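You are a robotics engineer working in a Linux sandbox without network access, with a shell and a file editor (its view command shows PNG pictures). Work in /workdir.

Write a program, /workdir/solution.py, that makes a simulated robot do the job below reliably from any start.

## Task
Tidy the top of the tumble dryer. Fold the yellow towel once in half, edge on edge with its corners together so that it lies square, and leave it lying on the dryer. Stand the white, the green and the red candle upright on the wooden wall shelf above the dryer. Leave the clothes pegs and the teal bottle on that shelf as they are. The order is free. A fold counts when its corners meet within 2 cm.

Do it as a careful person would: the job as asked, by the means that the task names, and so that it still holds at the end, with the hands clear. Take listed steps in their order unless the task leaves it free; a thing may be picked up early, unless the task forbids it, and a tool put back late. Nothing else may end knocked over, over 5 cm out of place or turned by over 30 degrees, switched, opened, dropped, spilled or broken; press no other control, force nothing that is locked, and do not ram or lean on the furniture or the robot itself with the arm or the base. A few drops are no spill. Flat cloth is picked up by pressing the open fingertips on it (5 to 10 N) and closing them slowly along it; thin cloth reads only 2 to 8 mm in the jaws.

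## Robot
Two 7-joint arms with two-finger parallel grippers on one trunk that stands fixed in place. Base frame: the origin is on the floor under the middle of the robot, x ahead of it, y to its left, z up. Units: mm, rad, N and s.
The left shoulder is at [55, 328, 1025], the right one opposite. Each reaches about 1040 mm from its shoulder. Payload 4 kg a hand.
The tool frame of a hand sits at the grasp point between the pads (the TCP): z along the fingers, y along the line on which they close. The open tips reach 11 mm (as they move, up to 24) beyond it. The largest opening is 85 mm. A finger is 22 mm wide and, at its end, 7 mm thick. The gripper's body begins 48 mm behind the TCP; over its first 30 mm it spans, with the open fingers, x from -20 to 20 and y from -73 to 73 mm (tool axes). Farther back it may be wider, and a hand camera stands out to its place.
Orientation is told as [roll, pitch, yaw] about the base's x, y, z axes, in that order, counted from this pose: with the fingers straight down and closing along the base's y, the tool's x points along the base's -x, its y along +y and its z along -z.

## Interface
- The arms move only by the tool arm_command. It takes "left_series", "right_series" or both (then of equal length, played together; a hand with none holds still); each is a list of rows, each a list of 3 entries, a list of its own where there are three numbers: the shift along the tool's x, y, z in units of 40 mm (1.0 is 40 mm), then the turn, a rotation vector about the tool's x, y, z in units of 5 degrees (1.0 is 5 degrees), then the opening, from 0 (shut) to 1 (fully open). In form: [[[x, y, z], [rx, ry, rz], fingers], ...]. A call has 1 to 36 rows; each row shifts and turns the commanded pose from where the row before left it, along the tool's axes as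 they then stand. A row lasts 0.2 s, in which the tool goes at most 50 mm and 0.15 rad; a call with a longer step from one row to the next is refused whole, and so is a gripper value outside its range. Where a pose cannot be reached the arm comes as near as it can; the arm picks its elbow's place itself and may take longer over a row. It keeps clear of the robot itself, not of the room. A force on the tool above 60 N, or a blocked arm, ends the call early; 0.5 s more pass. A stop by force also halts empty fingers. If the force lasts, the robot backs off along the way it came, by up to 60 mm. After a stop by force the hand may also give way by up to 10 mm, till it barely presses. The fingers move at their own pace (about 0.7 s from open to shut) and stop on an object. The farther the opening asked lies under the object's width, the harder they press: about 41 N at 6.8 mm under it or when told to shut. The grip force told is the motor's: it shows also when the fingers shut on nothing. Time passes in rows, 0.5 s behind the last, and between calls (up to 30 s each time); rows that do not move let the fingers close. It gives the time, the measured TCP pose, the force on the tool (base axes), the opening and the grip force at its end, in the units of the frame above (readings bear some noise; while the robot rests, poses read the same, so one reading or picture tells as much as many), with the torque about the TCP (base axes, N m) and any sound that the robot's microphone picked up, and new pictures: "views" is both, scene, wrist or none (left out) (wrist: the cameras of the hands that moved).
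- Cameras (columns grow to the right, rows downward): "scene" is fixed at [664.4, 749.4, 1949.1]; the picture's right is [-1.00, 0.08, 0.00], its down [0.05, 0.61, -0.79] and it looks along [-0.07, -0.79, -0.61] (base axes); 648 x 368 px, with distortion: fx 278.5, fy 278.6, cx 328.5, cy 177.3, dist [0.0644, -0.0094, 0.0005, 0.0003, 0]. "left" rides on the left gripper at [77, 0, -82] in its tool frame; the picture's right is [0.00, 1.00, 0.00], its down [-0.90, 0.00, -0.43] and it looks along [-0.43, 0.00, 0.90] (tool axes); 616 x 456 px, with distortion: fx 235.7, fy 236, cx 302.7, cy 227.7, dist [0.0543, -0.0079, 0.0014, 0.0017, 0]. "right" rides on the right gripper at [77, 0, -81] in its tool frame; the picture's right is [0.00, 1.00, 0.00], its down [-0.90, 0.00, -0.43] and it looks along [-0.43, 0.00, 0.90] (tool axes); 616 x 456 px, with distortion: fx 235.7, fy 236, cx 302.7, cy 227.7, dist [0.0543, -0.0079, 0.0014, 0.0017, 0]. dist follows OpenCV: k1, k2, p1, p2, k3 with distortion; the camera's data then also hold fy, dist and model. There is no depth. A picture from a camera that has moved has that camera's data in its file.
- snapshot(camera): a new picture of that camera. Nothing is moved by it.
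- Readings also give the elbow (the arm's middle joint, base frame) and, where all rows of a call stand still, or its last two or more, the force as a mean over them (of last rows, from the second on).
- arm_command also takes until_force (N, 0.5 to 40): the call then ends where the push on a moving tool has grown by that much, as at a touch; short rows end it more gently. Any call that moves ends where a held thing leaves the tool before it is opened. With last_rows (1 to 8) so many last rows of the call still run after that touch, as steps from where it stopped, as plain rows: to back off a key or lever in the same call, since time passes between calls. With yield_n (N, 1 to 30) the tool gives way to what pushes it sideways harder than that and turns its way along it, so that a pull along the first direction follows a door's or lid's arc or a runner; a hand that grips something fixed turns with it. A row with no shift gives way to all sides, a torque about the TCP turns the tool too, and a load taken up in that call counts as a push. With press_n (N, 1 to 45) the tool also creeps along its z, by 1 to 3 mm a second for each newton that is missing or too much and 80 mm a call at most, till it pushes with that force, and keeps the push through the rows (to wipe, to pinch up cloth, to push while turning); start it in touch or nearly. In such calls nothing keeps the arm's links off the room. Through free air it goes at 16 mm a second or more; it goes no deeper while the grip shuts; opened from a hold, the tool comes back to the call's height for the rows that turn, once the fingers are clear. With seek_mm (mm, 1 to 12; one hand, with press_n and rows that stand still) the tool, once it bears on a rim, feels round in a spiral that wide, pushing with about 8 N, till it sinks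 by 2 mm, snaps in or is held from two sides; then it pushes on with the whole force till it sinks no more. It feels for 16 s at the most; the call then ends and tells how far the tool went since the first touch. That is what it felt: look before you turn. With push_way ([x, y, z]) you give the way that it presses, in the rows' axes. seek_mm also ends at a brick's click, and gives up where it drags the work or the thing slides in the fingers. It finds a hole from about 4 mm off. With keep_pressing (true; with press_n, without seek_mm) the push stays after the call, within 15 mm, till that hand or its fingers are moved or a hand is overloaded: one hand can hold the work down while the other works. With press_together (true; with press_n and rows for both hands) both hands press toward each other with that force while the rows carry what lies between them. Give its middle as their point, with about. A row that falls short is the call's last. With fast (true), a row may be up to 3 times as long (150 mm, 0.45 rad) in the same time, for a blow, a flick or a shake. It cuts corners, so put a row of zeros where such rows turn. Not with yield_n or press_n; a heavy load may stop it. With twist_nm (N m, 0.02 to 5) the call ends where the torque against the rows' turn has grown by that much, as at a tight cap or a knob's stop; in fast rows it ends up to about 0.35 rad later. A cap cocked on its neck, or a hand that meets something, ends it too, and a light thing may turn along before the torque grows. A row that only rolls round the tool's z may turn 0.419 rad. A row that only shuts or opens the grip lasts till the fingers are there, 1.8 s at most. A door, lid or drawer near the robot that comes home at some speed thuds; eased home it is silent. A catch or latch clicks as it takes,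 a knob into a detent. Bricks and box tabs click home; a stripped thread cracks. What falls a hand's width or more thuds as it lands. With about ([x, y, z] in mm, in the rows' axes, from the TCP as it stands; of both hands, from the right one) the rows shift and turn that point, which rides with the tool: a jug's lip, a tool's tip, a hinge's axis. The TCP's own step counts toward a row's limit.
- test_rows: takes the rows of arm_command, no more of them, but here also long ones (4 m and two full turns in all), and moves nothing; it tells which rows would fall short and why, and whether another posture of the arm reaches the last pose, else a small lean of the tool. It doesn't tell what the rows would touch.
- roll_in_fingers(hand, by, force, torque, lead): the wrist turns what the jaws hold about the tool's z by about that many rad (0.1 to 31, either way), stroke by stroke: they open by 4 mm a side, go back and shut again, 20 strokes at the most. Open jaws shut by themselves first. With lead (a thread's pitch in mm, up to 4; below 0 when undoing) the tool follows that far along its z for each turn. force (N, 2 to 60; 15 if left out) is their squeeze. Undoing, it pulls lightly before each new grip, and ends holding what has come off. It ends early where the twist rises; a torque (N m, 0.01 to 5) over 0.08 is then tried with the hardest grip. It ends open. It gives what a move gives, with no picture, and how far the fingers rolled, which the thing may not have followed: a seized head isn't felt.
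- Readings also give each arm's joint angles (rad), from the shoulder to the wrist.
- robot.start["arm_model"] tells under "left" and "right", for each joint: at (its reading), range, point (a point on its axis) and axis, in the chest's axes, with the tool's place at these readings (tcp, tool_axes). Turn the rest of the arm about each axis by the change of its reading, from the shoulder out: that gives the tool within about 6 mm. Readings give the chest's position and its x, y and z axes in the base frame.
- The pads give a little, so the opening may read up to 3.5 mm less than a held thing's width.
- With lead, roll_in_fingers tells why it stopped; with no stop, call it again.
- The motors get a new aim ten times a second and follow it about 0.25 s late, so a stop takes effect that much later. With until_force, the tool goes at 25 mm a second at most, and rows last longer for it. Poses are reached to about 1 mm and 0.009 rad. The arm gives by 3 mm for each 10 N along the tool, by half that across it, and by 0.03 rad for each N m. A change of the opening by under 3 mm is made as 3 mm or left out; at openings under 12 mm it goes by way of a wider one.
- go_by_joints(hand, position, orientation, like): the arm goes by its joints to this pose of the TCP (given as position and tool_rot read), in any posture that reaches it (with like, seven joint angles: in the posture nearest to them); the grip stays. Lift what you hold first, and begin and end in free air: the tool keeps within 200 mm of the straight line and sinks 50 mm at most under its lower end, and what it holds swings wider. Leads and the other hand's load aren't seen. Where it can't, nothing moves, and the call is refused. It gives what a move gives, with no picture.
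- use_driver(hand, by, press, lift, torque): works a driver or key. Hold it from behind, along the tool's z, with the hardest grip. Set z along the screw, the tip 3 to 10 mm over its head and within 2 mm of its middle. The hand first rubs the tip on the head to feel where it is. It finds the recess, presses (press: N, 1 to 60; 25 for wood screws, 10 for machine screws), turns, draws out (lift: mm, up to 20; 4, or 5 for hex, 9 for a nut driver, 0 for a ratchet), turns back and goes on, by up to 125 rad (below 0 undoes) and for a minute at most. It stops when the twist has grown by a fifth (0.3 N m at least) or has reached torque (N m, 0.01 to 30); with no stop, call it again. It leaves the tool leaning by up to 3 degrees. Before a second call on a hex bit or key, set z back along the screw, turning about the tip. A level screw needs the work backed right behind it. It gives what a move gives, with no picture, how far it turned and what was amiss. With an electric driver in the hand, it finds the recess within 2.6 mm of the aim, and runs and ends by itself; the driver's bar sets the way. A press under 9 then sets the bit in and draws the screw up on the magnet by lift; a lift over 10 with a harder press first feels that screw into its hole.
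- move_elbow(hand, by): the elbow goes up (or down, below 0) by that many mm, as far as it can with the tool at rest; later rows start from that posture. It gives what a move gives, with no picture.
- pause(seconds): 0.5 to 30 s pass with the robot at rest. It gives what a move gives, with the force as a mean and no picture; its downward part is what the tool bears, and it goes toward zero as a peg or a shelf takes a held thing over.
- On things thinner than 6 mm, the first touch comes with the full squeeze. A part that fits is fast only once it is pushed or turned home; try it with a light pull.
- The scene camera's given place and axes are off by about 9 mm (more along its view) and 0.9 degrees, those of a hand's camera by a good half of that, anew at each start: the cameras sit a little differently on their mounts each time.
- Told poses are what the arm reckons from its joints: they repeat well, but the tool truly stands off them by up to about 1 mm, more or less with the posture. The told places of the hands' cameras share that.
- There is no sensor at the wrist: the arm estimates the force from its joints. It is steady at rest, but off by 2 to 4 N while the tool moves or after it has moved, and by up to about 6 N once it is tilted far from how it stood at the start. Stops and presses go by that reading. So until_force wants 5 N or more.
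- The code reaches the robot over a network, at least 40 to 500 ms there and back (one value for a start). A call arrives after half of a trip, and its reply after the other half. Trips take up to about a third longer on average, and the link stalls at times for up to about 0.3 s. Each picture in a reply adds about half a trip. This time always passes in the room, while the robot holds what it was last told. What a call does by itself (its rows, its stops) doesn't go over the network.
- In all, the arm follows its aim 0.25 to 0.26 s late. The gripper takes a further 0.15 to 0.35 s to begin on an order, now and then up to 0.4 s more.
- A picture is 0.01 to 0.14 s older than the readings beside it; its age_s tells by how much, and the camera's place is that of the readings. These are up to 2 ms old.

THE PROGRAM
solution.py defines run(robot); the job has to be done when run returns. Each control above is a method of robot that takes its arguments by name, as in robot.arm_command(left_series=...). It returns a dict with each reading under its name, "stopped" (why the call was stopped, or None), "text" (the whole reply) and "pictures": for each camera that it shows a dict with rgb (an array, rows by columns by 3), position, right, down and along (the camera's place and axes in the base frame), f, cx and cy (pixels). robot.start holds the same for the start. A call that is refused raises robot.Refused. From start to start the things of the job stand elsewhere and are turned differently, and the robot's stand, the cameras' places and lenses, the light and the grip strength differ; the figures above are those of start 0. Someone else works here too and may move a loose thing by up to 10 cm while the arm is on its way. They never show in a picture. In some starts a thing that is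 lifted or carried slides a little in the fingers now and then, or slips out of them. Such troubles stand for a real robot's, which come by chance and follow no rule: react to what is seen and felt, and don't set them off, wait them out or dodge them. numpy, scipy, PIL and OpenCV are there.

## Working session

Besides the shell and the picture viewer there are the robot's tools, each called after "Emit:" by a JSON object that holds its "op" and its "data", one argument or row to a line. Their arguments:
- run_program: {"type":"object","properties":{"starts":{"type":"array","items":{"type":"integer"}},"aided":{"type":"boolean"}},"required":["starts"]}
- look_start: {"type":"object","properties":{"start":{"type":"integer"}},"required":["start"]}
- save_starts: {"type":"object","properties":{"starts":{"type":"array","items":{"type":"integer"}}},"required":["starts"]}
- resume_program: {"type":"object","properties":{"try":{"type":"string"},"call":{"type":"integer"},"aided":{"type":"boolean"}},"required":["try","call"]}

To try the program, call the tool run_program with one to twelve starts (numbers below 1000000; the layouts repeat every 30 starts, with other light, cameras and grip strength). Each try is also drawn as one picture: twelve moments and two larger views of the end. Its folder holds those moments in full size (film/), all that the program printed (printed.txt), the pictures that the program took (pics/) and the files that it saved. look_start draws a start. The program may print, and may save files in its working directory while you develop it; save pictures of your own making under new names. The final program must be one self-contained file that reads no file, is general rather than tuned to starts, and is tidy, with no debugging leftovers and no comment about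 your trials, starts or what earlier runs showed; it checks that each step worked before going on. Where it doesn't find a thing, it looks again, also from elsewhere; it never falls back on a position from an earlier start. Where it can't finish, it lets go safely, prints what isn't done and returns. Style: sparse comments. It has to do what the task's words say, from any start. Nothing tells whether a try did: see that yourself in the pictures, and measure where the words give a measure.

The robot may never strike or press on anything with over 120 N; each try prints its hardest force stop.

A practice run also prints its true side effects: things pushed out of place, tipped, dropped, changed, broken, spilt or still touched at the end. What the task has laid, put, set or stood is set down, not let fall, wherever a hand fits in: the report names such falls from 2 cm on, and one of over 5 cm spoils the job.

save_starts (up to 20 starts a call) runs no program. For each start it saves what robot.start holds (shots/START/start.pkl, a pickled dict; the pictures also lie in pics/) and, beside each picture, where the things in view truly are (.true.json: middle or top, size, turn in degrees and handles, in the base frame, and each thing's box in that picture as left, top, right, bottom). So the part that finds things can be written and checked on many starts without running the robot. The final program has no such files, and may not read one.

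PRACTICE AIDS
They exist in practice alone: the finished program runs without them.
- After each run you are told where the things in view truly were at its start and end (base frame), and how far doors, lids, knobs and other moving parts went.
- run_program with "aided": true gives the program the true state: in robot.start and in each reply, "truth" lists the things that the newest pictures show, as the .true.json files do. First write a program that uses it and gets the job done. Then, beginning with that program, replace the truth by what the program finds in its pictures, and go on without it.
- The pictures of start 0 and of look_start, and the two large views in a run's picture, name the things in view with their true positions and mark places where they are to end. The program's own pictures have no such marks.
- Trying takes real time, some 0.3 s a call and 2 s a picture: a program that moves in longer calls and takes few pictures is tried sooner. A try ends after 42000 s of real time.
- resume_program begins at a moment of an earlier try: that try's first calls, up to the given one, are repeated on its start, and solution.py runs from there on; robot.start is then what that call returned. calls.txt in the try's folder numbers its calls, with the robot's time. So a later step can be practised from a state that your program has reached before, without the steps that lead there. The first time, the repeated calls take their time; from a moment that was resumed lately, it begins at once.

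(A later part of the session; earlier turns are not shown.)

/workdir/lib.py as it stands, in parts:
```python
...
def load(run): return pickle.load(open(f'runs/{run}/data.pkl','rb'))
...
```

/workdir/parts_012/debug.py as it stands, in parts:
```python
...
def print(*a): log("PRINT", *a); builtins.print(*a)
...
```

Emit:
{"op": "run_program", "data": {
  "starts": [100,101,102,103,104,105,106,107,108,109,110,111]
}}

```text
start 100: the program ran to its end; ended at 254 s after 120 calls; force stops 0; side effects: none; picture: runs/014_start100/film.png
truly, at the start (base frame, mm): face towel middle [550.0, -71.0, 853.0], its own corners [[376.0, 109.0, 853.0], [374.0, -235.0, 853.0], [715.0, -243.0, 853.0], [717.0, 100.0, 853.0]], 100% lying open; tumble dryer top top [585.0, -70.0, 850.0], turned -90.0 degrees; pillar candle middle [601.0, 179.0, 894.0], turned 176.0 degrees; laundry shelf top [800.0, -290.0, 1450.0], turned -90.0 degrees; pillar candle middle [837.0, -47.0, 894.0], turned -88.0 degrees; pillar candle middle [787.0, -239.0, 894.0], turned -123.0 degrees; tumble dryer start button middle [294.0, -325.0, 760.0], slid to -0.0 (shut 0.0, open 2.0); tumble dryer power button middle [294.0, -220.0, 760.0], slid to -0.0 (shut 0.0, open 2.0); tumble dryer water tank middle [368.0, 118.0, 768.0], slid to 0.0 (shut 0.0, open 200.0)
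truly, at the end (base frame, mm): face towel middle [524.0, -70.0, 856.0], its own corners [[605.0, 107.0, 853.0], [599.0, -236.0, 853.0], [601.0, -242.0, 859.0], [603.0, 101.0, 859.0]], 54% lying open; tumble dryer top top [585.0, -70.0, 850.0], turned -90.0 degrees; pillar candle middle [755.0, -248.0, 1494.0], turned 141.0 degrees; laundry shelf top [800.0, -290.0, 1450.0], turned -90.0 degrees; pillar candle middle [757.0, -465.0, 1494.0], turned -123.0 degrees; pillar candle middle [757.0, -350.0, 1494.0], turned -137.0 degrees; tumble dryer program dial middle [286.0, -65.0, 776.0], turned to -0.0 degrees (shut 0.0, open 315.0); tumble dryer water tank middle [368.0, 118.0, 768.0], slid to 0.0 (shut 0.0, open 200.0)
truly, parts that move: tumble dryer start button slides from 0 (shut) to 2 (open) mm: -0 at the start, -0 to -0 on the way, -0 at the end; tumble dryer power button slides from 0 (shut) to 2 (open) mm: -0 at the start, -0 to -0 on the way, -0 at the end; tumble dryer water tank slides from 0 (shut) to 200 (open) mm: 0 at the start, 0 to 0 on the way, 0 at the end; tumble dryer program dial turns from 0 (shut) to 315 (open) degrees: -0 at the start, -0 to -0 on the way, -0 at the end
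Done.

start 101: the program ran to its end; ended at 292 s after 120 calls; force stops 0; side effects: none; picture: runs/014_start101/film.png
truly, at the start (base frame, mm): face towel middle [550.0, -121.0, 853.0], its own corners [[376.0, 59.0, 853.0], [374.0, -285.0, 853.0], [715.0, -293.0, 853.0], [717.0, 50.0, 853.0]], 100% lying open; tumble dryer top top [585.0, -120.0, 850.0], turned -90.0 degrees; pillar candle middle [752.0, 131.0, 894.0], turned 66.0 degrees; laundry shelf top [800.0, -340.0, 1450.0], turned -90.0 degrees; pillar candle middle [630.0, -380.0, 894.0], turned 24.0 degrees; pillar candle middle [783.0, -82.0, 894.0], turned -138.0 degrees; tumble dryer start button middle [294.0, -375.0, 760.0], slid to -0.0 (shut 0.0, open 2.0); tumble dryer program dial middle [286.0, -115.0, 776.0], turned to -0.0 degrees (shut 0.0, open 315.0); tumble dryer water tank middle [368.0, 68.0, 768.0], slid to 0.0 (shut 0.0, open 200.0)
truly, at the end (base frame, mm): face towel middle [529.0, -121.0, 857.0], its own corners [[608.0, 56.0, 853.0], [601.0, -288.0, 853.0], [607.0, -294.0, 859.0], [609.0, 49.0, 859.0]], 54% lying open; tumble dryer top top [585.0, -120.0, 850.0], turned -90.0 degrees; pillar candle middle [754.0, -300.0, 1494.0], turned 31.0 degrees; laundry shelf top [800.0, -340.0, 1450.0], turned -90.0 degrees; pillar candle middle [755.0, -521.0, 1494.0], turned -8.0 degrees; pillar candle middle [758.0, -407.0, 1494.0], turned -161.0 degrees; tumble dryer program dial middle [286.0, -115.0, 776.0], turned to -0.0 degrees (shut 0.0, open 315.0); tumble dryer water tank middle [368.0, 68.0, 768.0], slid to 0.0 (shut 0.0, open 200.0)
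truly, parts that move: tumble dryer start button slides from 0 (shut) to 2 (open) mm: -0 at the start, -0 to -0 on the way, -0 at the end; tumble dryer program dial turns from 0 (shut) to 315 (open) degrees: -0 at the start, -0 to -0 on the way, -0 at the end; tumble dryer water tank slides from 0 (shut) to 200 (open) mm: 0 at the start, 0 to 0 on the way, 0 at the end
Done.

start 102: the program ran to its end; ended at 275 s after 121 calls; force stops 0; side effects: none; picture: runs/014_start102/film.png
truly, at the start (base frame, mm): face towel middle [550.0, -121.0, 853.0], its own corners [[376.0, 59.0, 853.0], [374.0, -285.0, 853.0], [715.0, -293.0, 853.0], [717.0, 50.0, 853.0]], 100% lying open; tumble dryer top top [585.0, -120.0, 850.0], turned -90.0 degrees; pillar candle middle [762.0, -145.0, 894.0], turned 0.0 degrees; laundry shelf top [800.0, -340.0, 1450.0], turned -90.0 degrees; pillar candle middle [840.0, -88.0, 894.0], turned -52.0 degrees; pillar candle middle [844.0, -374.0, 894.0], turned 84.0 degrees; tumble dryer power button middle [294.0, -270.0, 760.0], slid to -0.0 (shut 0.0, open 2.0); tumble dryer program dial middle [286.0, -115.0, 776.0], turned to -0.0 degrees (shut 0.0, open 315.0); tumble dryer water tank middle [368.0, 68.0, 768.0], slid to 0.0 (shut 0.0, open 200.0)
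truly, at the end (base frame, mm): face towel middle [527.0, -119.0, 856.0], its own corners [[607.0, 57.0, 853.0], [599.0, -286.0, 853.0], [606.0, -288.0, 859.0], [601.0, 55.0, 859.0]], 53% lying open; tumble dryer top top [585.0, -120.0, 850.0], turned -90.0 degrees; pillar candle middle [759.0, -296.0, 1494.0], turned -12.0 degrees; pillar candle middle [755.0, -559.0, 1494.0], turned -88.0 degrees; pillar candle middle [758.0, -692.0, 1494.0], turned 59.0 degrees; tumble dryer program dial middle [286.0, -115.0, 776.0], turned to -0.0 degrees (shut 0.0, open 315.0); tumble dryer water tank middle [368.0, 68.0, 768.0], slid to 0.0 (shut 0.0, open 200.0)
truly, parts that move: tumble dryer power button slides from 0 (shut) to 2 (open) mm: -0 at the start, -0 to -0 on the way, -0 at the end; tumble dryer program dial turns from 0 (shut) to 315 (open) degrees: -0 at the start, -0 to -0 on the way, -0 at the end; tumble dryer water tank slides from 0 (shut) to 200 (open) mm: 0 at the start, 0 to 0 on the way, 0 at the end
Done.

start 103: the program ran to its end; ended at 270 s after 120 calls; force stops 0; side effects: none; picture: runs/014_start103/film.png
truly, at the start (base frame, mm): face towel middle [550.0, -221.0, 853.0], its own corners [[376.0, -41.0, 853.0], [374.0, -385.0, 853.0], [715.0, -393.0, 853.0], [717.0, -50.0, 853.0]], 100% lying open; tumble dryer top top [585.0, -220.0, 850.0], turned -90.0 degrees; pillar candle middle [731.0, 47.0, 894.0], turned 141.0 degrees; laundry shelf top [800.0, -440.0, 1450.0], turned -90.0 degrees; pillar candle middle [821.0, -193.0, 894.0], turned 134.0 degrees; pillar candle middle [794.0, -292.0, 894.0], turned -63.0 degrees; tumble dryer power button middle [294.0, -370.0, 760.0], slid to -0.0 (shut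 0.0, open 2.0); tumble dryer program dial middle [286.0, -215.0, 776.0], turned to -0.0 degrees (shut 0.0, open 315.0); tumble dryer start button middle [294.0, -475.0, 760.0], slid to -0.0 (shut 0.0, open 2.0)
truly, at the end (base frame, mm): face towel middle [526.0, -219.0, 856.0], its own corners [[607.0, -43.0, 853.0], [600.0, -386.0, 853.0], [607.0, -388.0, 859.0], [600.0, -45.0, 859.0]], 54% lying open; tumble dryer top top [585.0, -220.0, 850.0], turned -90.0 degrees; pillar candle middle [758.0, -574.0, 1494.0], turned 75.0 degrees; pillar candle middle [759.0, -400.0, 1494.0], turned 112.0 degrees; pillar candle middle [807.0, -489.0, 1494.0], turned -92.0 degrees; tumble dryer program dial middle [286.0, -215.0, 776.0], turned to -0.0 degrees (shut 0.0, open 315.0); tumble dryer water tank middle [368.0, -32.0, 768.0], slid to 0.0 (shut 0.0, open 200.0)
truly, parts that move: tumble dryer power button slides from 0 (shut) to 2 (open) mm: -0 at the start, -0 to -0 on the way, -0 at the end; tumble dryer program dial turns from 0 (shut) to 315 (open) degrees: -0 at the start, -0 to -0 on the way, -0 at the end; tumble dryer start button slides from 0 (shut) to 2 (open) mm: -0 at the start, -0 to -0 on the way, -0 at the end; tumble dryer water tank slides from 0 (shut) to 200 (open) mm: 0 at the start, 0 to 0 on the way, 0 at the end
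Done.

start 104: the program ran to its end; ended at 279 s after 120 calls; force stops 0; side effects: none; picture: runs/014_start104/film.png
truly, at the start (base frame, mm): face towel middle [600.0, -171.0, 853.0], its own corners [[426.0, 9.0, 853.0], [424.0, -335.0, 853.0], [765.0, -343.0, 853.0], [767.0, 0.0, 853.0]], 100% lying open; tumble dryer top top [635.0, -170.0, 850.0], turned -90.0 degrees; pillar candle middle [872.0, 60.0, 894.0], turned 9.0 degrees; laundry shelf top [850.0, -390.0, 1450.0], turned -90.0 degrees; pillar candle middle [863.0, -219.0, 894.0], turned -35.0 degrees; pillar candle middle [888.0, -111.0, 894.0], turned 129.0 degrees; tumble dryer power button middle [344.0, -320.0, 760.0], slid to -0.0 (shut 0.0, open 2.0); tumble dryer start button middle [344.0, -425.0, 760.0], slid to -0.0 (shut 0.0, open 2.0); tumble dryer program dial middle [336.0, -165.0, 776.0], turned to -0.0 degrees (shut 0.0, open 315.0)
truly, at the end (base frame, mm): face towel middle [580.0, -171.0, 857.0], its own corners [[658.0, 7.0, 853.0], [652.0, -337.0, 853.0], [659.0, -342.0, 859.0], [659.0, 1.0, 859.0]], 53% lying open; tumble dryer top top [635.0, -170.0, 850.0], turned -90.0 degrees; pillar candle middle [805.0, -459.0, 1494.0], turned -22.0 degrees; pillar candle middle [807.0, -352.0, 1494.0], turned -46.0 degrees; pillar candle middle [807.0, -580.0, 1494.0], turned 98.0 degrees; tumble dryer program dial middle [336.0, -165.0, 776.0], turned to -0.0 degrees (shut 0.0, open 315.0); tumble dryer water tank middle [418.0, 18.0, 768.0], slid to 0.0 (shut 0.0, open 200.0)
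truly, parts that move: tumble dryer power button slides from 0 (shut) to 2 (open) mm: -0 at the start, -0 to -0 on the way, -0 at the end; tumble dryer start button slides from 0 (shut) to 2 (open) mm: -0 at the start, -0 to -0 on the way, -0 at the end; tumble dryer program dial turns from 0 (shut) to 315 (open) degrees: -0 at the start, -0 to -0 on the way, -0 at the end; tumble dryer water tank slides from 0 (shut) to 200 (open) mm: 0 at the start, 0 to 0 on the way, 0 at the end
Done.

start 105: the program ran to its end; ended at 273 s after 121 calls; force stops 0; side effects: none; picture: runs/014_start105/film.png
truly, at the start (base frame, mm): face towel middle [550.0, -121.0, 853.0], its own corners [[376.0, 59.0, 853.0], [374.0, -285.0, 853.0], [715.0, -293.0, 853.0], [717.0, 50.0, 853.0]], 100% lying open; tumble dryer top top [585.0, -120.0, 850.0], turned -90.0 degrees; pillar candle middle [795.0, -96.0, 894.0], turned 95.0 degrees; laundry shelf top [800.0, -340.0, 1450.0], turned -90.0 degrees; pillar candle middle [809.0, -368.0, 894.0], turned -169.0 degrees; pillar candle middle [767.0, -258.0, 894.0], turned 86.0 degrees; tumble dryer program dial middle [286.0, -115.0, 776.0], turned to -0.0 degrees (shut 0.0, open 315.0); tumble dryer water tank middle [368.0, 68.0, 768.0], slid to 0.0 (shut 0.0, open 200.0)
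truly, at the end (base frame, mm): face towel middle [526.0, -120.0, 856.0], its own corners [[611.0, 54.0, 853.0], [596.0, -290.0, 853.0], [602.0, -291.0, 859.0], [602.0, 52.0, 859.0]], 53% lying open; tumble dryer top top [585.0, -120.0, 850.0], turned -90.0 degrees; pillar candle middle [753.0, -405.0, 1494.0], turned 72.0 degrees; laundry shelf top [800.0, -340.0, 1450.0], turned -90.0 degrees; pillar candle middle [756.0, -526.0, 1494.0], turned 178.0 degrees; pillar candle middle [755.0, -297.0, 1494.0], turned 84.0 degrees; tumble dryer program dial middle [286.0, -115.0, 776.0], turned to -0.0 degrees (shut 0.0, open 315.0); tumble dryer water tank middle [368.0, 68.0, 768.0], slid to 0.0 (shut 0.0, open 200.0)
truly, parts that move: tumble dryer program dial turns from 0 (shut) to 315 (open) degrees: -0 at the start, -0 to -0 on the way, -0 at the end; tumble dryer water tank slides from 0 (shut) to 200 (open) mm: 0 at the start, 0 to 0 on the way, 0 at the end
Done.

start 106: the program ran to its end; ended at 269 s after 120 calls; force stops 0; side effects: none; picture: runs/014_start106/film.png
truly, at the start (base frame, mm): face towel middle [550.0, -121.0, 853.0], its own corners [[376.0, 59.0, 853.0], [374.0, -285.0, 853.0], [715.0, -293.0, 853.0], [717.0, 50.0, 853.0]], 100% lying open; tumble dryer top top [585.0, -120.0, 850.0], turned -90.0 degrees; pillar candle middle [790.0, -12.0, 894.0], turned -131.0 degrees; laundry shelf top [800.0, -340.0, 1450.0], turned -90.0 degrees; pillar candle middle [687.0, -367.0, 894.0], turned 126.0 degrees; pillar candle middle [822.0, -164.0, 894.0], turned -75.0 degrees; tumble dryer program dial middle [286.0, -115.0, 776.0], turned to -0.0 degrees (shut 0.0, open 315.0); tumble dryer water tank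 middle [368.0, 68.0, 768.0], slid to 0.0 (shut 0.0, open 200.0)
truly, at the end (base frame, mm): face towel middle [524.0, -119.0, 856.0], its own corners [[608.0, 55.0, 853.0], [594.0, -288.0, 853.0], [601.0, -289.0, 859.0], [598.0, 54.0, 859.0]], 53% lying open; tumble dryer top top [585.0, -120.0, 850.0], turned -90.0 degrees; pillar candle middle [756.0, -299.0, 1494.0], turned -151.0 degrees; laundry shelf top [800.0, -340.0, 1450.0], turned -90.0 degrees; pillar candle middle [757.0, -407.0, 1494.0], turned 118.0 degrees; pillar candle middle [757.0, -526.0, 1494.0], turned -102.0 degrees; tumble dryer program dial middle [286.0, -115.0, 776.0], turned to -0.0 degrees (shut 0.0, open 315.0); tumble dryer water tank middle [368.0, 68.0, 768.0], slid to 0.0 (shut 0.0, open 200.0)
truly, parts that move: tumble dryer program dial turns from 0 (shut) to 315 (open) degrees: -0 at the start, -0 to -0 on the way, -0 at the end; tumble dryer water tank slides from 0 (shut) to 200 (open) mm: 0 at the start, 0 to 0 on the way, 0 at the end
Done.

start 107: the program ran to its end; ended at 349 s after 154 calls; force stops 0; side effects: none; picture: runs/014_start107/film.png
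truly, at the start (base frame, mm): face towel middle [600.0, -171.0, 853.0], its own corners [[426.0, 9.0, 853.0], [424.0, -335.0, 853.0], [765.0, -343.0, 853.0], [767.0, 0.0, 853.0]], 100% lying open; tumble dryer top top [635.0, -170.0, 850.0], turned -90.0 degrees; pillar candle middle [741.0, 49.0, 894.0], turned 79.0 degrees; laundry shelf top [850.0, -390.0, 1450.0], turned -90.0 degrees; pillar candle middle [762.0, -440.0, 894.0], turned -99.0 degrees; pillar candle middle [842.0, -172.0, 894.0], turned 162.0 degrees; tumble dryer power button middle [344.0, -320.0, 760.0], slid to -0.0 (shut 0.0, open 2.0); tumble dryer start button middle [344.0, -425.0, 760.0], slid to -0.0 (shut 0.0, open 2.0); tumble dryer program dial middle [336.0, -165.0, 776.0], turned to -0.0 degrees (shut 0.0, open 315.0)
truly, at the end (base frame, mm): face towel middle [580.0, -171.0, 856.0], its own corners [[659.0, 7.0, 853.0], [654.0, -336.0, 853.0], [658.0, -343.0, 859.0], [660.0, 0.0, 859.0]], 54% lying open; tumble dryer top top [635.0, -170.0, 850.0], turned -90.0 degrees; pillar candle middle [858.0, -345.0, 1494.0], turned 44.0 degrees; pillar candle middle [797.0, -383.0, 1494.0], turned -80.0 degrees; pillar candle middle [808.0, -603.0, 1494.0], turned 133.0 degrees; tumble dryer program dial middle [336.0, -165.0, 776.0], turned to -0.0 degrees (shut 0.0, open 315.0); tumble dryer water tank middle [418.0, 18.0, 768.0], slid to 0.0 (shut 0.0, open 200.0)
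truly, parts that move: tumble dryer power button slides from 0 (shut) to 2 (open) mm: -0 at the start, -0 to -0 on the way, -0 at the end; tumble dryer start button slides from 0 (shut) to 2 (open) mm: -0 at the start, -0 to -0 on the way, -0 at the end; tumble dryer program dial turns from 0 (shut) to 315 (open) degrees: -0 at the start, -0 to -0 on the way, -0 at the end; tumble dryer water tank slides from 0 (shut) to 200 (open) mm: 0 at the start, 0 to 0 on the way, 0 at the end
The red candle: stopped in row 5 (right hand): the held thing left the tool; the commanded pose is now the measured one
The red candle: stopped in row 5 (right hand): the held thing left the tool; the commanded pose is now the measured one
Done.

start 108: the program ran to its end; ended at 261 s after 120 calls; force stops 0; side effects: none; picture: runs/014_start108/film.png
truly, at the start (base frame, mm): face towel middle [550.0, -121.0, 853.0], its own corners [[376.0, 59.0, 853.0], [374.0, -285.0, 853.0], [715.0, -293.0, 853.0], [717.0, 50.0, 853.0]], 100% lying open; tumble dryer top top [585.0, -120.0, 850.0], turned -90.0 degrees; pillar candle middle [667.0, 146.0, 894.0], turned 141.0 degrees; laundry shelf top [800.0, -340.0, 1450.0], turned -90.0 degrees; pillar candle middle [813.0, -109.0, 894.0], turned 78.0 degrees; pillar candle middle [737.0, -379.0, 894.0], turned 98.0 degrees; tumble dryer start button middle [294.0, -375.0, 760.0], slid to -0.0 (shut 0.0, open 2.0); tumble dryer power button middle [294.0, -270.0, 760.0], slid to -0.0 (shut 0.0, open 2.0); tumble dryer program dial middle [286.0, -115.0, 776.0], turned to -0.0 degrees (shut 0.0, open 315.0); tumble dryer water tank middle [368.0, 68.0, 768.0], slid to 0.0 (shut 0.0, open 200.0)
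truly, at the end (base frame, mm): face towel middle [527.0, -120.0, 856.0], its own corners [[608.0, 57.0, 853.0], [603.0, -286.0, 853.0], [606.0, -289.0, 859.0], [599.0, 54.0, 859.0]], 53% lying open; tumble dryer top top [585.0, -120.0, 850.0], turned -90.0 degrees; pillar candle middle [806.0, -498.0, 1494.0], turned 71.0 degrees; laundry shelf top [800.0, -340.0, 1450.0], turned -90.0 degrees; pillar candle middle [755.0, -400.0, 1494.0], turned 57.0 degrees; pillar candle middle [758.0, -298.0, 1494.0], turned 104.0 degrees; tumble dryer program dial middle [286.0, -115.0, 776.0], turned to -0.0 degrees (shut 0.0, open 315.0); tumble dryer water tank middle [368.0, 68.0, 768.0], slid to 0.0 (shut 0.0, open 200.0)
truly, parts that move: tumble dryer start button slides from 0 (shut) to 2 (open) mm: -0 at the start, -0 to -0 on the way, -0 at the end; tumble dryer power button slides from 0 (shut) to 2 (open) mm: -0 at the start, -0 to -0 on the way, -0 at the end; tumble dryer program dial turns from 0 (shut) to 315 (open) degrees: -0 at the start, -0 to -0 on the way, -0 at the end; tumble dryer water tank slides from 0 (shut) to 200 (open) mm: 0 at the start, 0 to 0 on the way, 0 at the end
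Done.

start 109: the program ran to its end; ended at 276 s after 120 calls; force stops 0; side effects: none; picture: runs/014_start109/film.png
truly, at the start (base frame, mm): face towel middle [550.0, -121.0, 853.0], its own corners [[376.0, 59.0, 853.0], [374.0, -285.0, 853.0], [715.0, -293.0, 853.0], [717.0, 50.0, 853.0]], 100% lying open; tumble dryer top top [585.0, -120.0, 850.0], turned -90.0 degrees; pillar candle middle [638.0, 108.0, 894.0], turned 158.0 degrees; laundry shelf top [800.0, -340.0, 1450.0], turned -90.0 degrees; pillar candle middle [801.0, -79.0, 894.0], turned -144.0 degrees; pillar candle middle [770.0, -327.0, 894.0], turned -42.0 degrees; tumble dryer program dial middle [286.0, -115.0, 776.0], turned to -0.0 degrees (shut 0.0, open 315.0); tumble dryer water tank middle [368.0, 68.0, 768.0], slid to 0.0 (shut 0.0, open 200.0)
truly, at the end (base frame, mm): face towel middle [530.0, -120.0, 857.0], its own corners [[609.0, 56.0, 853.0], [601.0, -286.0, 853.0], [607.0, -292.0, 859.0], [610.0, 50.0, 859.0]], 53% lying open; tumble dryer top top [585.0, -120.0, 850.0], turned -90.0 degrees; pillar candle middle [756.0, -298.0, 1494.0], turned 120.0 degrees; pillar candle middle [755.0, -526.0, 1494.0], turned -179.0 degrees; pillar candle middle [757.0, -406.0, 1494.0], turned -51.0 degrees; tumble dryer program dial middle [286.0, -115.0, 776.0], turned to -0.0 degrees (shut 0.0, open 315.0); tumble dryer water tank middle [368.0, 68.0, 768.0], slid to 0.0 (shut 0.0, open 200.0)
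truly, parts that move: tumble dryer program dial turns from 0 (shut) to 315 (open) degrees: -0 at the start, -0 to -0 on the way, -0 at the end; tumble dryer water tank slides from 0 (shut) to 200 (open) mm: 0 at the start, 0 to 0 on the way, 0 at the end
Done.

start 110: the program ran to its end; ended at 310 s after 120 calls; force stops 0; side effects: none; picture: runs/014_start110/film.png
truly, at the start (base frame, mm): face towel middle [550.0, -121.0, 853.0], its own corners [[376.0, 59.0, 853.0], [374.0, -285.0, 853.0], [715.0, -293.0, 853.0], [717.0, 50.0, 853.0]], 100% lying open; tumble dryer top top [585.0, -120.0, 850.0], turned -90.0 degrees; pillar candle middle [842.0, 46.0, 894.0], turned -63.0 degrees; laundry shelf top [800.0, -340.0, 1450.0], turned -90.0 degrees; pillar candle middle [783.0, -331.0, 894.0], turned 175.0 degrees; pillar candle middle [816.0, -80.0, 894.0], turned -10.0 degrees; tumble dryer start button middle [294.0, -375.0, 760.0], slid to -0.0 (shut 0.0, open 2.0); tumble dryer power button middle [294.0, -270.0, 760.0], slid to -0.0 (shut 0.0, open 2.0); tumble dryer program dial middle [286.0, -115.0, 776.0], turned to -0.0 degrees (shut 0.0, open 315.0); tumble dryer water tank middle [368.0, 68.0, 768.0], slid to 0.0 (shut 0.0, open 200.0)
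truly, at the end (base frame, mm): face towel middle [529.0, -120.0, 856.0], its own corners [[609.0, 57.0, 853.0], [603.0, -286.0, 853.0], [607.0, -293.0, 859.0], [609.0, 50.0, 859.0]], 53% lying open; tumble dryer top top [585.0, -120.0, 850.0], turned -90.0 degrees; pillar candle middle [753.0, -520.0, 1494.0], turned -100.0 degrees; laundry shelf top [800.0, -340.0, 1450.0], turned -90.0 degrees; pillar candle middle [756.0, -299.0, 1494.0], turned 178.0 degrees; pillar candle middle [757.0, -407.0, 1494.0], turned -34.0 degrees; tumble dryer program dial middle [286.0, -115.0, 776.0], turned to -0.0 degrees (shut 0.0, open 315.0); tumble dryer water tank middle [368.0, 68.0, 768.0], slid to 0.0 (shut 0.0, open 200.0)
truly, parts that move: tumble dryer start button slides from 0 (shut) to 2 (open) mm: -0 at the start, -0 to -0 on the way, -0 at the end; tumble dryer power button slides from 0 (shut) to 2 (open) mm: -0 at the start, -0 to -0 on the way, -0 at the end; tumble dryer program dial turns from 0 (shut) to 315 (open) degrees: -0 at the start, -0 to -0 on the way, -0 at the end; tumble dryer water tank slides from 0 (shut) to 200 (open) mm: 0 at the start, 0 to 0 on the way, 0 at the end
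Done.

start 111: the program ran to its end; ended at 310 s after 120 calls; force stops 0; side effects: none; picture: runs/014_start111/film.png
truly, at the start (base frame, mm): face towel middle [550.0, -121.0, 853.0], its own corners [[376.0, 59.0, 853.0], [374.0, -285.0, 853.0], [715.0, -293.0, 853.0], [717.0, 50.0, 853.0]], 100% lying open; tumble dryer top top [585.0, -120.0, 850.0], turned -90.0 degrees; pillar candle middle [833.0, 95.0, 894.0], turned 62.0 degrees; laundry shelf top [800.0, -340.0, 1450.0], turned -90.0 degrees; pillar candle middle [703.0, -346.0, 894.0], turned -84.0 degrees; pillar candle middle [835.0, -52.0, 894.0], turned 118.0 degrees; tumble dryer start button middle [294.0, -375.0, 760.0], slid to -0.0 (shut 0.0, open 2.0); tumble dryer power button middle [294.0, -270.0, 760.0], slid to -0.0 (shut 0.0, open 2.0); tumble dryer program dial middle [286.0, -115.0, 776.0], turned to -0.0 degrees (shut 0.0, open 315.0); tumble dryer water tank middle [368.0, 68.0, 768.0], slid to 0.0 (shut 0.0, open 200.0)
truly, at the end (base frame, mm): face towel middle [528.0, -122.0, 856.0], its own corners [[610.0, 56.0, 853.0], [600.0, -286.0, 853.0], [598.0, -297.0, 859.0], [612.0, 45.0, 858.0]], 54% lying open; tumble dryer top top [585.0, -120.0, 850.0], turned -90.0 degrees; pillar candle middle [753.0, -405.0, 1494.0], turned 27.0 degrees; laundry shelf top [800.0, -340.0, 1450.0], turned -90.0 degrees; pillar candle middle [754.0, -298.0, 1494.0], turned -80.0 degrees; pillar candle middle [757.0, -616.0, 1494.0], turned 76.0 degrees; tumble dryer program dial middle [286.0, -115.0, 776.0], turned to -0.0 degrees (shut 0.0, open 315.0); tumble dryer water tank middle [368.0, 68.0, 768.0], slid to 0.0 (shut 0.0, open 200.0)
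truly, parts that move: tumble dryer start button slides from 0 (shut) to 2 (open) mm: -0 at the start, -0 to -0 on the way, -0 at the end; tumble dryer power button slides from 0 (shut) to 2 (open) mm: -0 at the start, -0 to -0 on the way, -0 at the end; tumble dryer program dial turns from 0 (shut) to 315 (open) degrees: -0 at the start, -0 to -0 on the way, -0 at the end; tumble dryer water tank slides from 0 (shut) to 200 (open) mm: 0 at the start, 0 to 0 on the way, 0 at the end
Done.
```

```bash
cd /workdir && cat runs/014_start107/printed.txt; grep "^plan\|^survey\|^held\|^set\|^stands\|^PRINT\|^shelf\|left the tool" runs/014_start107/log.txt | cut -c1-150; for k in calibrate shelf confirm held stands folded pinch; do echo -n "$k: "; grep -h "^$k " runs/014_start*/log.txt | awk '{print $NF}' | tr -d '[]' | sort -n | sed -n '1,4p;$p' | tr '\n' ' '; echo; done; grep -h "^held\|^set" runs/014_start*/log.txt | tr -d '[]' | awk '/^held/{h=$3;c=$2;s=$4;next}{printf "%s:%d/%.0f(%s) ",substr(c,1,1),h,$4,s}'; echo; grep -h "^survey" runs/014_start*/log.txt | awk '{print $2, $(NF-2), $(NF-1)}' | sort -k2 -n | head -8; grep -c REFUSED runs/014_start*/log.txt | tr '\n' ' '; grep -h "^real" runs/014_start*/log.txt | tr '\n' ' '
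```

```text
The red candle: stopped in row 5 (right hand): the held thing left the tool; the commanded pose is now the measured one
The red candle: stopped in row 5 (right hand): the held thing left the tool; the commanded pose is now the measured one
Done.
shelf 1449.32 0.77
survey red [ 841.2 -171.6  895. ] [0. 0. 1.] 0.74 0.24 0.74
survey green [ 761.2 -439.6  895. ] [0. 0. 1.] 0.74 0.35 0.74
survey white [738.5  47.8 895. ] [0. 0. 1.] 0.73 0.45 0.73
plan white True [ 858.  -346.  1449.3] -1.27
held white 66.0 0.58
set [-1.7  1.3 69.2] 66.0 [0.1, -3.2, -0.6]
stands white [ 2.3  1.7 44.5] 0.74
survey red [ 841.2 -171.6  895. ] [0. 0. 1.] 0.75 0.24 0.75
survey green [ 761.8 -439.6  895. ] [0. 0. 1.] 0.74 0.35 0.74
plan green True [ 800.  -382.  1449.3] 5.87
held green 85.0 0.53
set [-0.1  0.  82.9] 85.0 [-0.3, -2.5, 0.4]
stands green [-2.7  0.  44.5] 0.69
survey red [ 841.2 -172.2  895. ] [0. 0. 1.] 0.75 0.24 0.75
plan red True [ 808.  -604.  1449.3] -20.12
# 86 shelve_candles>shelve_next>pick_standing>close_on arm_c 196.9 ([842.3, -171.8, 1021.7], 39.1, [-0.6, -3.5, 1.4], [0.2, 0.9, 0.0, 1.7, 0.0, -0.9, 
PRINT The red candle: stopped in row 5 (right hand): the held thing left the tool; the commanded pose is now the measured one
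survey red [ 845.8 -170.9  895. ] [0. 0. 1.] 0.76 0.24 0.76
plan red True [ 808.  -604.  1449.3] -20.12
# 103 shelve_candles>shelve_next>pick_standing>close_on arm_c 236.0 ([848.1, -171.5, 1016.3], 8.4, [-0.3, -3.3, 0.3], [0.2, 0.9, 0.0, 1.7, 0.0, -0.9, 
PRINT The red candle: stopped in row 5 (right hand): the held thing left the tool; the commanded pose is now the measured one
survey red [ 860.5 -166.2  895. ] [0. 0. 1.] 0.75 0.25 0.75
plan red True [ 808.  -604.  1449.3] -20.12
held red 69.0 0.74
set [-1.3  0.9 69.1] 69.0 [1.9, -2.2, -1.3]
stands red [ 0.3  0.3 44.5] 0.71
PRINT Done.
calibrate: 0.17 0.21 0.23 0.27 0.4 
shelf: 0.7 0.7 0.71 0.72 0.81 
confirm: 0.47 0.49 0.53 0.54 0.8 
held: 0.43 0.43 0.44 0.45 0.83 
stands: 0.67 0.67 0.68 0.68 0.85 
folded: 0.88 0.88 0.88 0.89 0.91 
pinch: 4.5 5.2 5.3 5.3 8.5 
w:62/64(0.63) r:65/65(0.81) g:58/58(0.65) w:79/80(0.49) r:64/62(0.81) g:59/59(0.44) w:60/58(0.61) g:58/57(0.57) r:61/59(0.77) w:56/58(0.55) r:59/58(0.75) g:65/63(0.57) g:61/60(0.52) w:58/55(0.48) r:65/64(0.76) r:56/55(0.81) w:58/55(0.43) g:56/55(0.53) w:61/60(0.6) g:57/57(0.6) r:57/56(0.83) w:66/69(0.58) g:85/83(0.53) r:69/69(0.74) w:58/58(0.47) r:59/58(0.81) g:61/58(0.56) w:63/61(0.46) r:64/62(0.8) g:56/56(0.43) g:57/56(0.66) r:62/61(0.82) w:58/58(0.53) g:57/56(0.75) w:57/56(0.45) r:56/55(0.82) 
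green 0.52 0.18
white 0.58 0.43
green 0.59 0.3
white 0.59 0.39
green 0.67 0.23
white 0.67 0.42
green 0.69 0.34
white 0.69 0.42
runs/014_start100/log.txt:0 runs/014_start101/log.txt:0 runs/014_start102/log.txt:0 runs/014_start103/log.txt:0 runs/014_start104/log.txt:0 runs/014_start105/log.txt:0 runs/014_start106/log.txt:0 runs/014_start107/log.txt:0 runs/014_start108/log.txt:0 runs/014_start109/log.txt:0 runs/014_start110/log.txt:0 runs/014_start111/log.txt:0 real 521.82 real 536.9 real 552.2 real 543.41 real 548.54 real 537.7 real 542.18 real 646.39 real 511.01 real 529.74 real 586.36 real 587.65 
```

View /workdir/runs/014_start107/film.png

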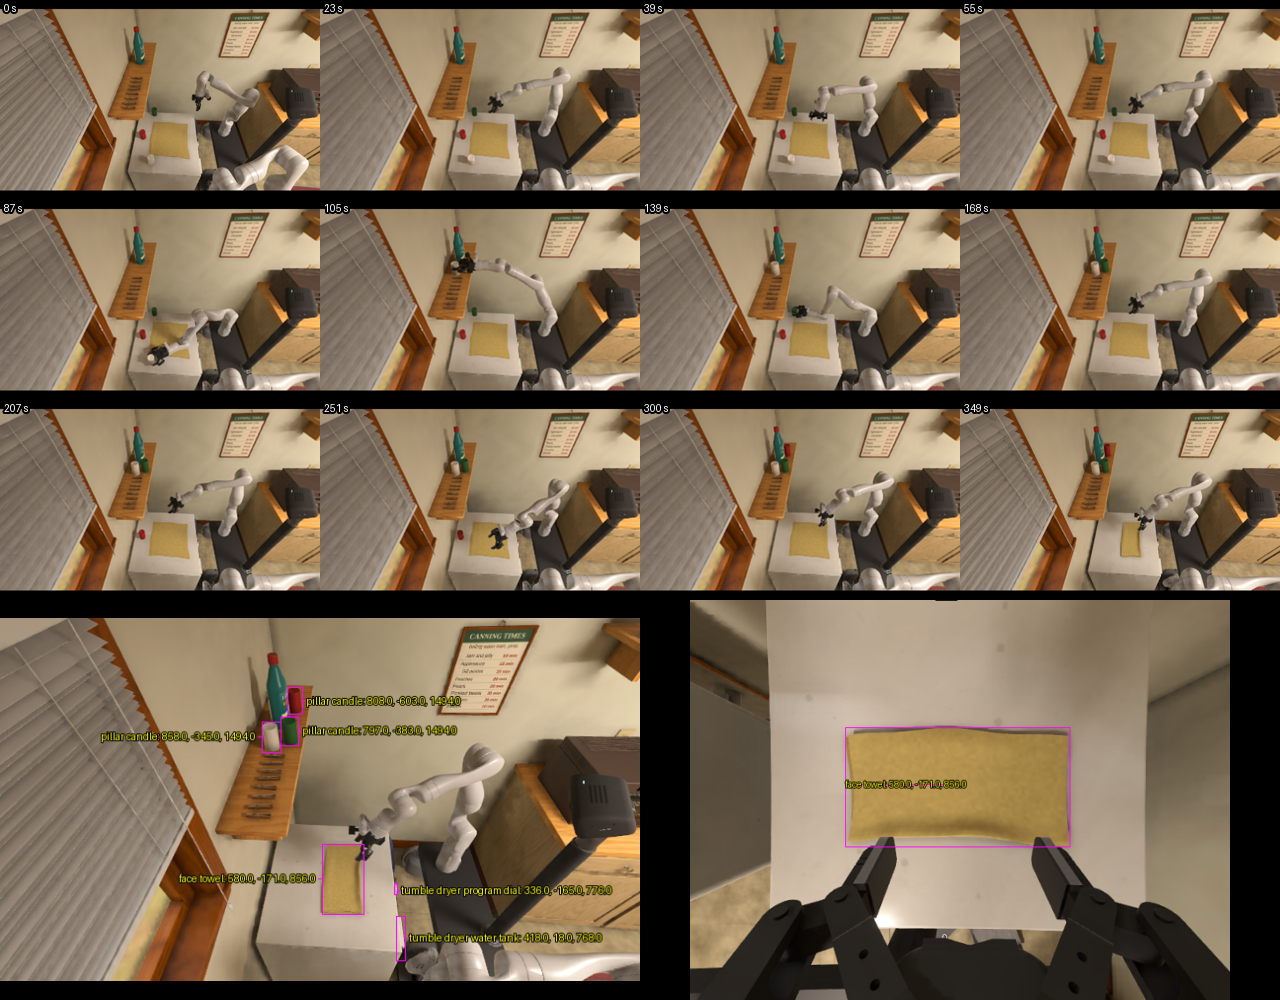

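```bash
cd /workdir && for r in 011 012 013 014; do echo "== $r"; for d in runs/${r}_start*; do echo -n "${d#*start}: "; grep -h "^set" $d/log.txt | tr -d '[]' | awk '{printf "%.0f ",$4}'; echo -n "| "; done; echo; done; grep "close_on\|shelve\b" runs/014_start101/log.txt | grep -v PIC | grep "close_on\|>shelve[ >]" | cut -c1-170 | head -14; python - <<'E'
import pickle
R=pickle.load(open('/workdir/runs/014_start101/data.pkl','rb')); print({k:v for k,v in R['start'].items() if 'grip' in k})
E
head -c 1500 runs/014_start101/calls.txt | tail -c 600
```

```text
== 011
0: 57 54 55 | 1: 56 73 64 | 12: 56 55 | 27: 59 58 59 | 
== 012
10: 67 60 | 11: 56 56 56 | 13: 60 62 63 | 14: 57 67 59 | 17: 67 61 67 | 2: 65 57 | 24: 57 56 58 | 25: 57 55 57 | 3: 55 56 56 | 42: 56 56 56 | 5: 58 56 58 | 7: 58 59 59 | 
== 013
15: 52 58 29 55 | 16: 63 60 67 | 18: 56 56 55 | 19: 56 54 54 | 8: 53 50 55 81 | 9: 52 53 29 24 53 | 
== 014
100: 64 65 58 | 101: 80 62 59 | 102: 58 57 59 | 103: 58 58 63 | 104: 60 55 64 | 105: 55 55 55 | 106: 60 57 56 | 107: 69 83 69 | 108: 58 58 58 | 109: 61 62 56 | 110: 56 61 58 | 111: 56 56 55 | 
# 34 shelve_candles>shelve_next>pick_standing>close_on arm_c 93.8 ([751.8, 131.5, 908.2], 85.2, [-3.9, 0.2, 3.6], [0.6, 1.1, 0.0, 1.5, -0.0, -1.0, -0.0])  
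# 36 shelve_candles>shelve_next>pick_standing>close_on arm_c 96.7 ([751.7, 131.5, 908.0], 53.2, [-3.6, 0.2, 3.0], [0.6, 1.1, 0.0, 1.5, -0.0, -1.0, -0.0])  
# 37 shelve_candles>shelve_next>pick_standing>close_on arm_c 97.9 ([751.6, 132.4, 930.1], 53.2, [-2.9, 1.6, 2.1], [0.6, 1.1, 0.0, 1.6, -0.0, -1.0, -0.0])  
# 38 shelve_candles>shelve_next>pick_standing>close_on arm_c 99.6 ([752.0, 130.7, 1029.3], 52.8, [-2.5, 3.1, 1.5], [0.6, 0.9, 0.0, 1.6, -0.0, -0.8, -0.0])  
# 39 shelve_candles>shelve_next>shelve arm_c 106.4 ([628.4, -302.5, 1553.1], 52.8, [-1.6, 0.9, 0.3], [0.2, -0.1, 0.1, 1.2, 0.0, 0.4, -0.0])  
# 41 shelve_candles>shelve_next>shelve>set_down arm_c 109.0 ([753.6, -299.0, 1545.6], 52.8, [-2.1, -0.8, 0.2], [0.1, 0.2, 0.0, 0.9, -0.0, 0.5, 0.0])  
# 42 shelve_candles>shelve_next>shelve>set_down arm_c 111.9 ([753.5, -299.4, 1531.7], 52.8, [-4.3, -0.4, 2.5], [0.1, 0.2, 0.0, 1.0, -0.0, 0.4, 0.0]) stopped in row 11 (ri
# 43 shelve_candles>shelve_next>shelve>set_down arm_c 113.5 ([753.4, -299.3, 1531.7], 69.9, [-4.0, -0.2, 2.8], [0.1, 0.2, 0.0, 1.0, -0.0, 0.4, 0.0])  
# 44 shelve_candles>shelve_next>shelve>set_down arm_c 115.0 ([693.7, -301.2, 1535.5], 69.9, [-2.2, -0.5, 2.9], [0.1, 0.1, 0.0, 1.2, 0.0, 0.4, -0.0])  
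# 45 shelve_candles>shelve_next>shelve>look_from arm_c 116.2 ([629.2, -303.1, 1551.3], 69.9, [-1.4, -1.0, 2.0], [0.1, -0.1, 0.0, 1.2, 0.0, 0.5, -0.0])  
# 58 shelve_candles>shelve_next>pick_standing>close_on arm_c 147.5 ([781.0, -82.0, 907.8], 85.2, [-2.8, -0.6, 3.6], [0.3, 1.1, 0.0, 1.8, 0.0, -1.2, -0.0])  
# 60 shelve_candles>shelve_next>pick_standing>close_on arm_c 150.6 ([781.0, -82.3, 907.8], 53.2, [-3.2, -0.7, 3.7], [0.3, 1.1, 0.0, 1.8, 0.0, -1.2, -0.0])  
# 61 shelve_candles>shelve_next>pick_standing>close_on arm_c 151.8 ([780.5, -82.5, 927.6], 53.2, [-3.3, 0.5, -0.4], [0.3, 1.0, 0.0, 1.8, 0.0, -1.2, -0.0])  
# 62 shelve_candles>shelve_next>pick_standing>close_on arm_c 153.6 ([780.6, -82.5, 1032.4], 53.2, [-2.9, -0.6, -0.9], [0.3, 0.8, 0.0, 1.8, 0.0, -1.0, -0.0])  
{'left_gripper_width': 85.2, 'left_grip_force': 0.1, 'right_gripper_width': 85.2, 'right_grip_force': 0.1}
44 115.0 s arm_command
45 116.2 s arm_command
46 116.5 s snapshot
47 120.2 s arm_command
48 121.3 s go_by_joints
49 122.8 s arm_command
50 123.1 s snapshot
51 125.9 s arm_command
52 126.2 s snapshot
53 128.2 s arm_command
54 128.4 s snapshot
55 139.9 s go_by_joints
56 141.7 s arm_command
57 141.9 s snapshot
58 147.5 s arm_command
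59 147.8 s snapshot
60 150.6 s arm_command
61 151.8 s arm_command
62 153.6 s arm_command
63 160.9 s arm_command
64 161.2 s snapshot
65 164.1 s arm_command
66 167.3 s arm_command
67 168.9 s arm_command
68 170.5 s arm_command
69 171.6 s arm_command
70 171.9 s snapshot
7
```

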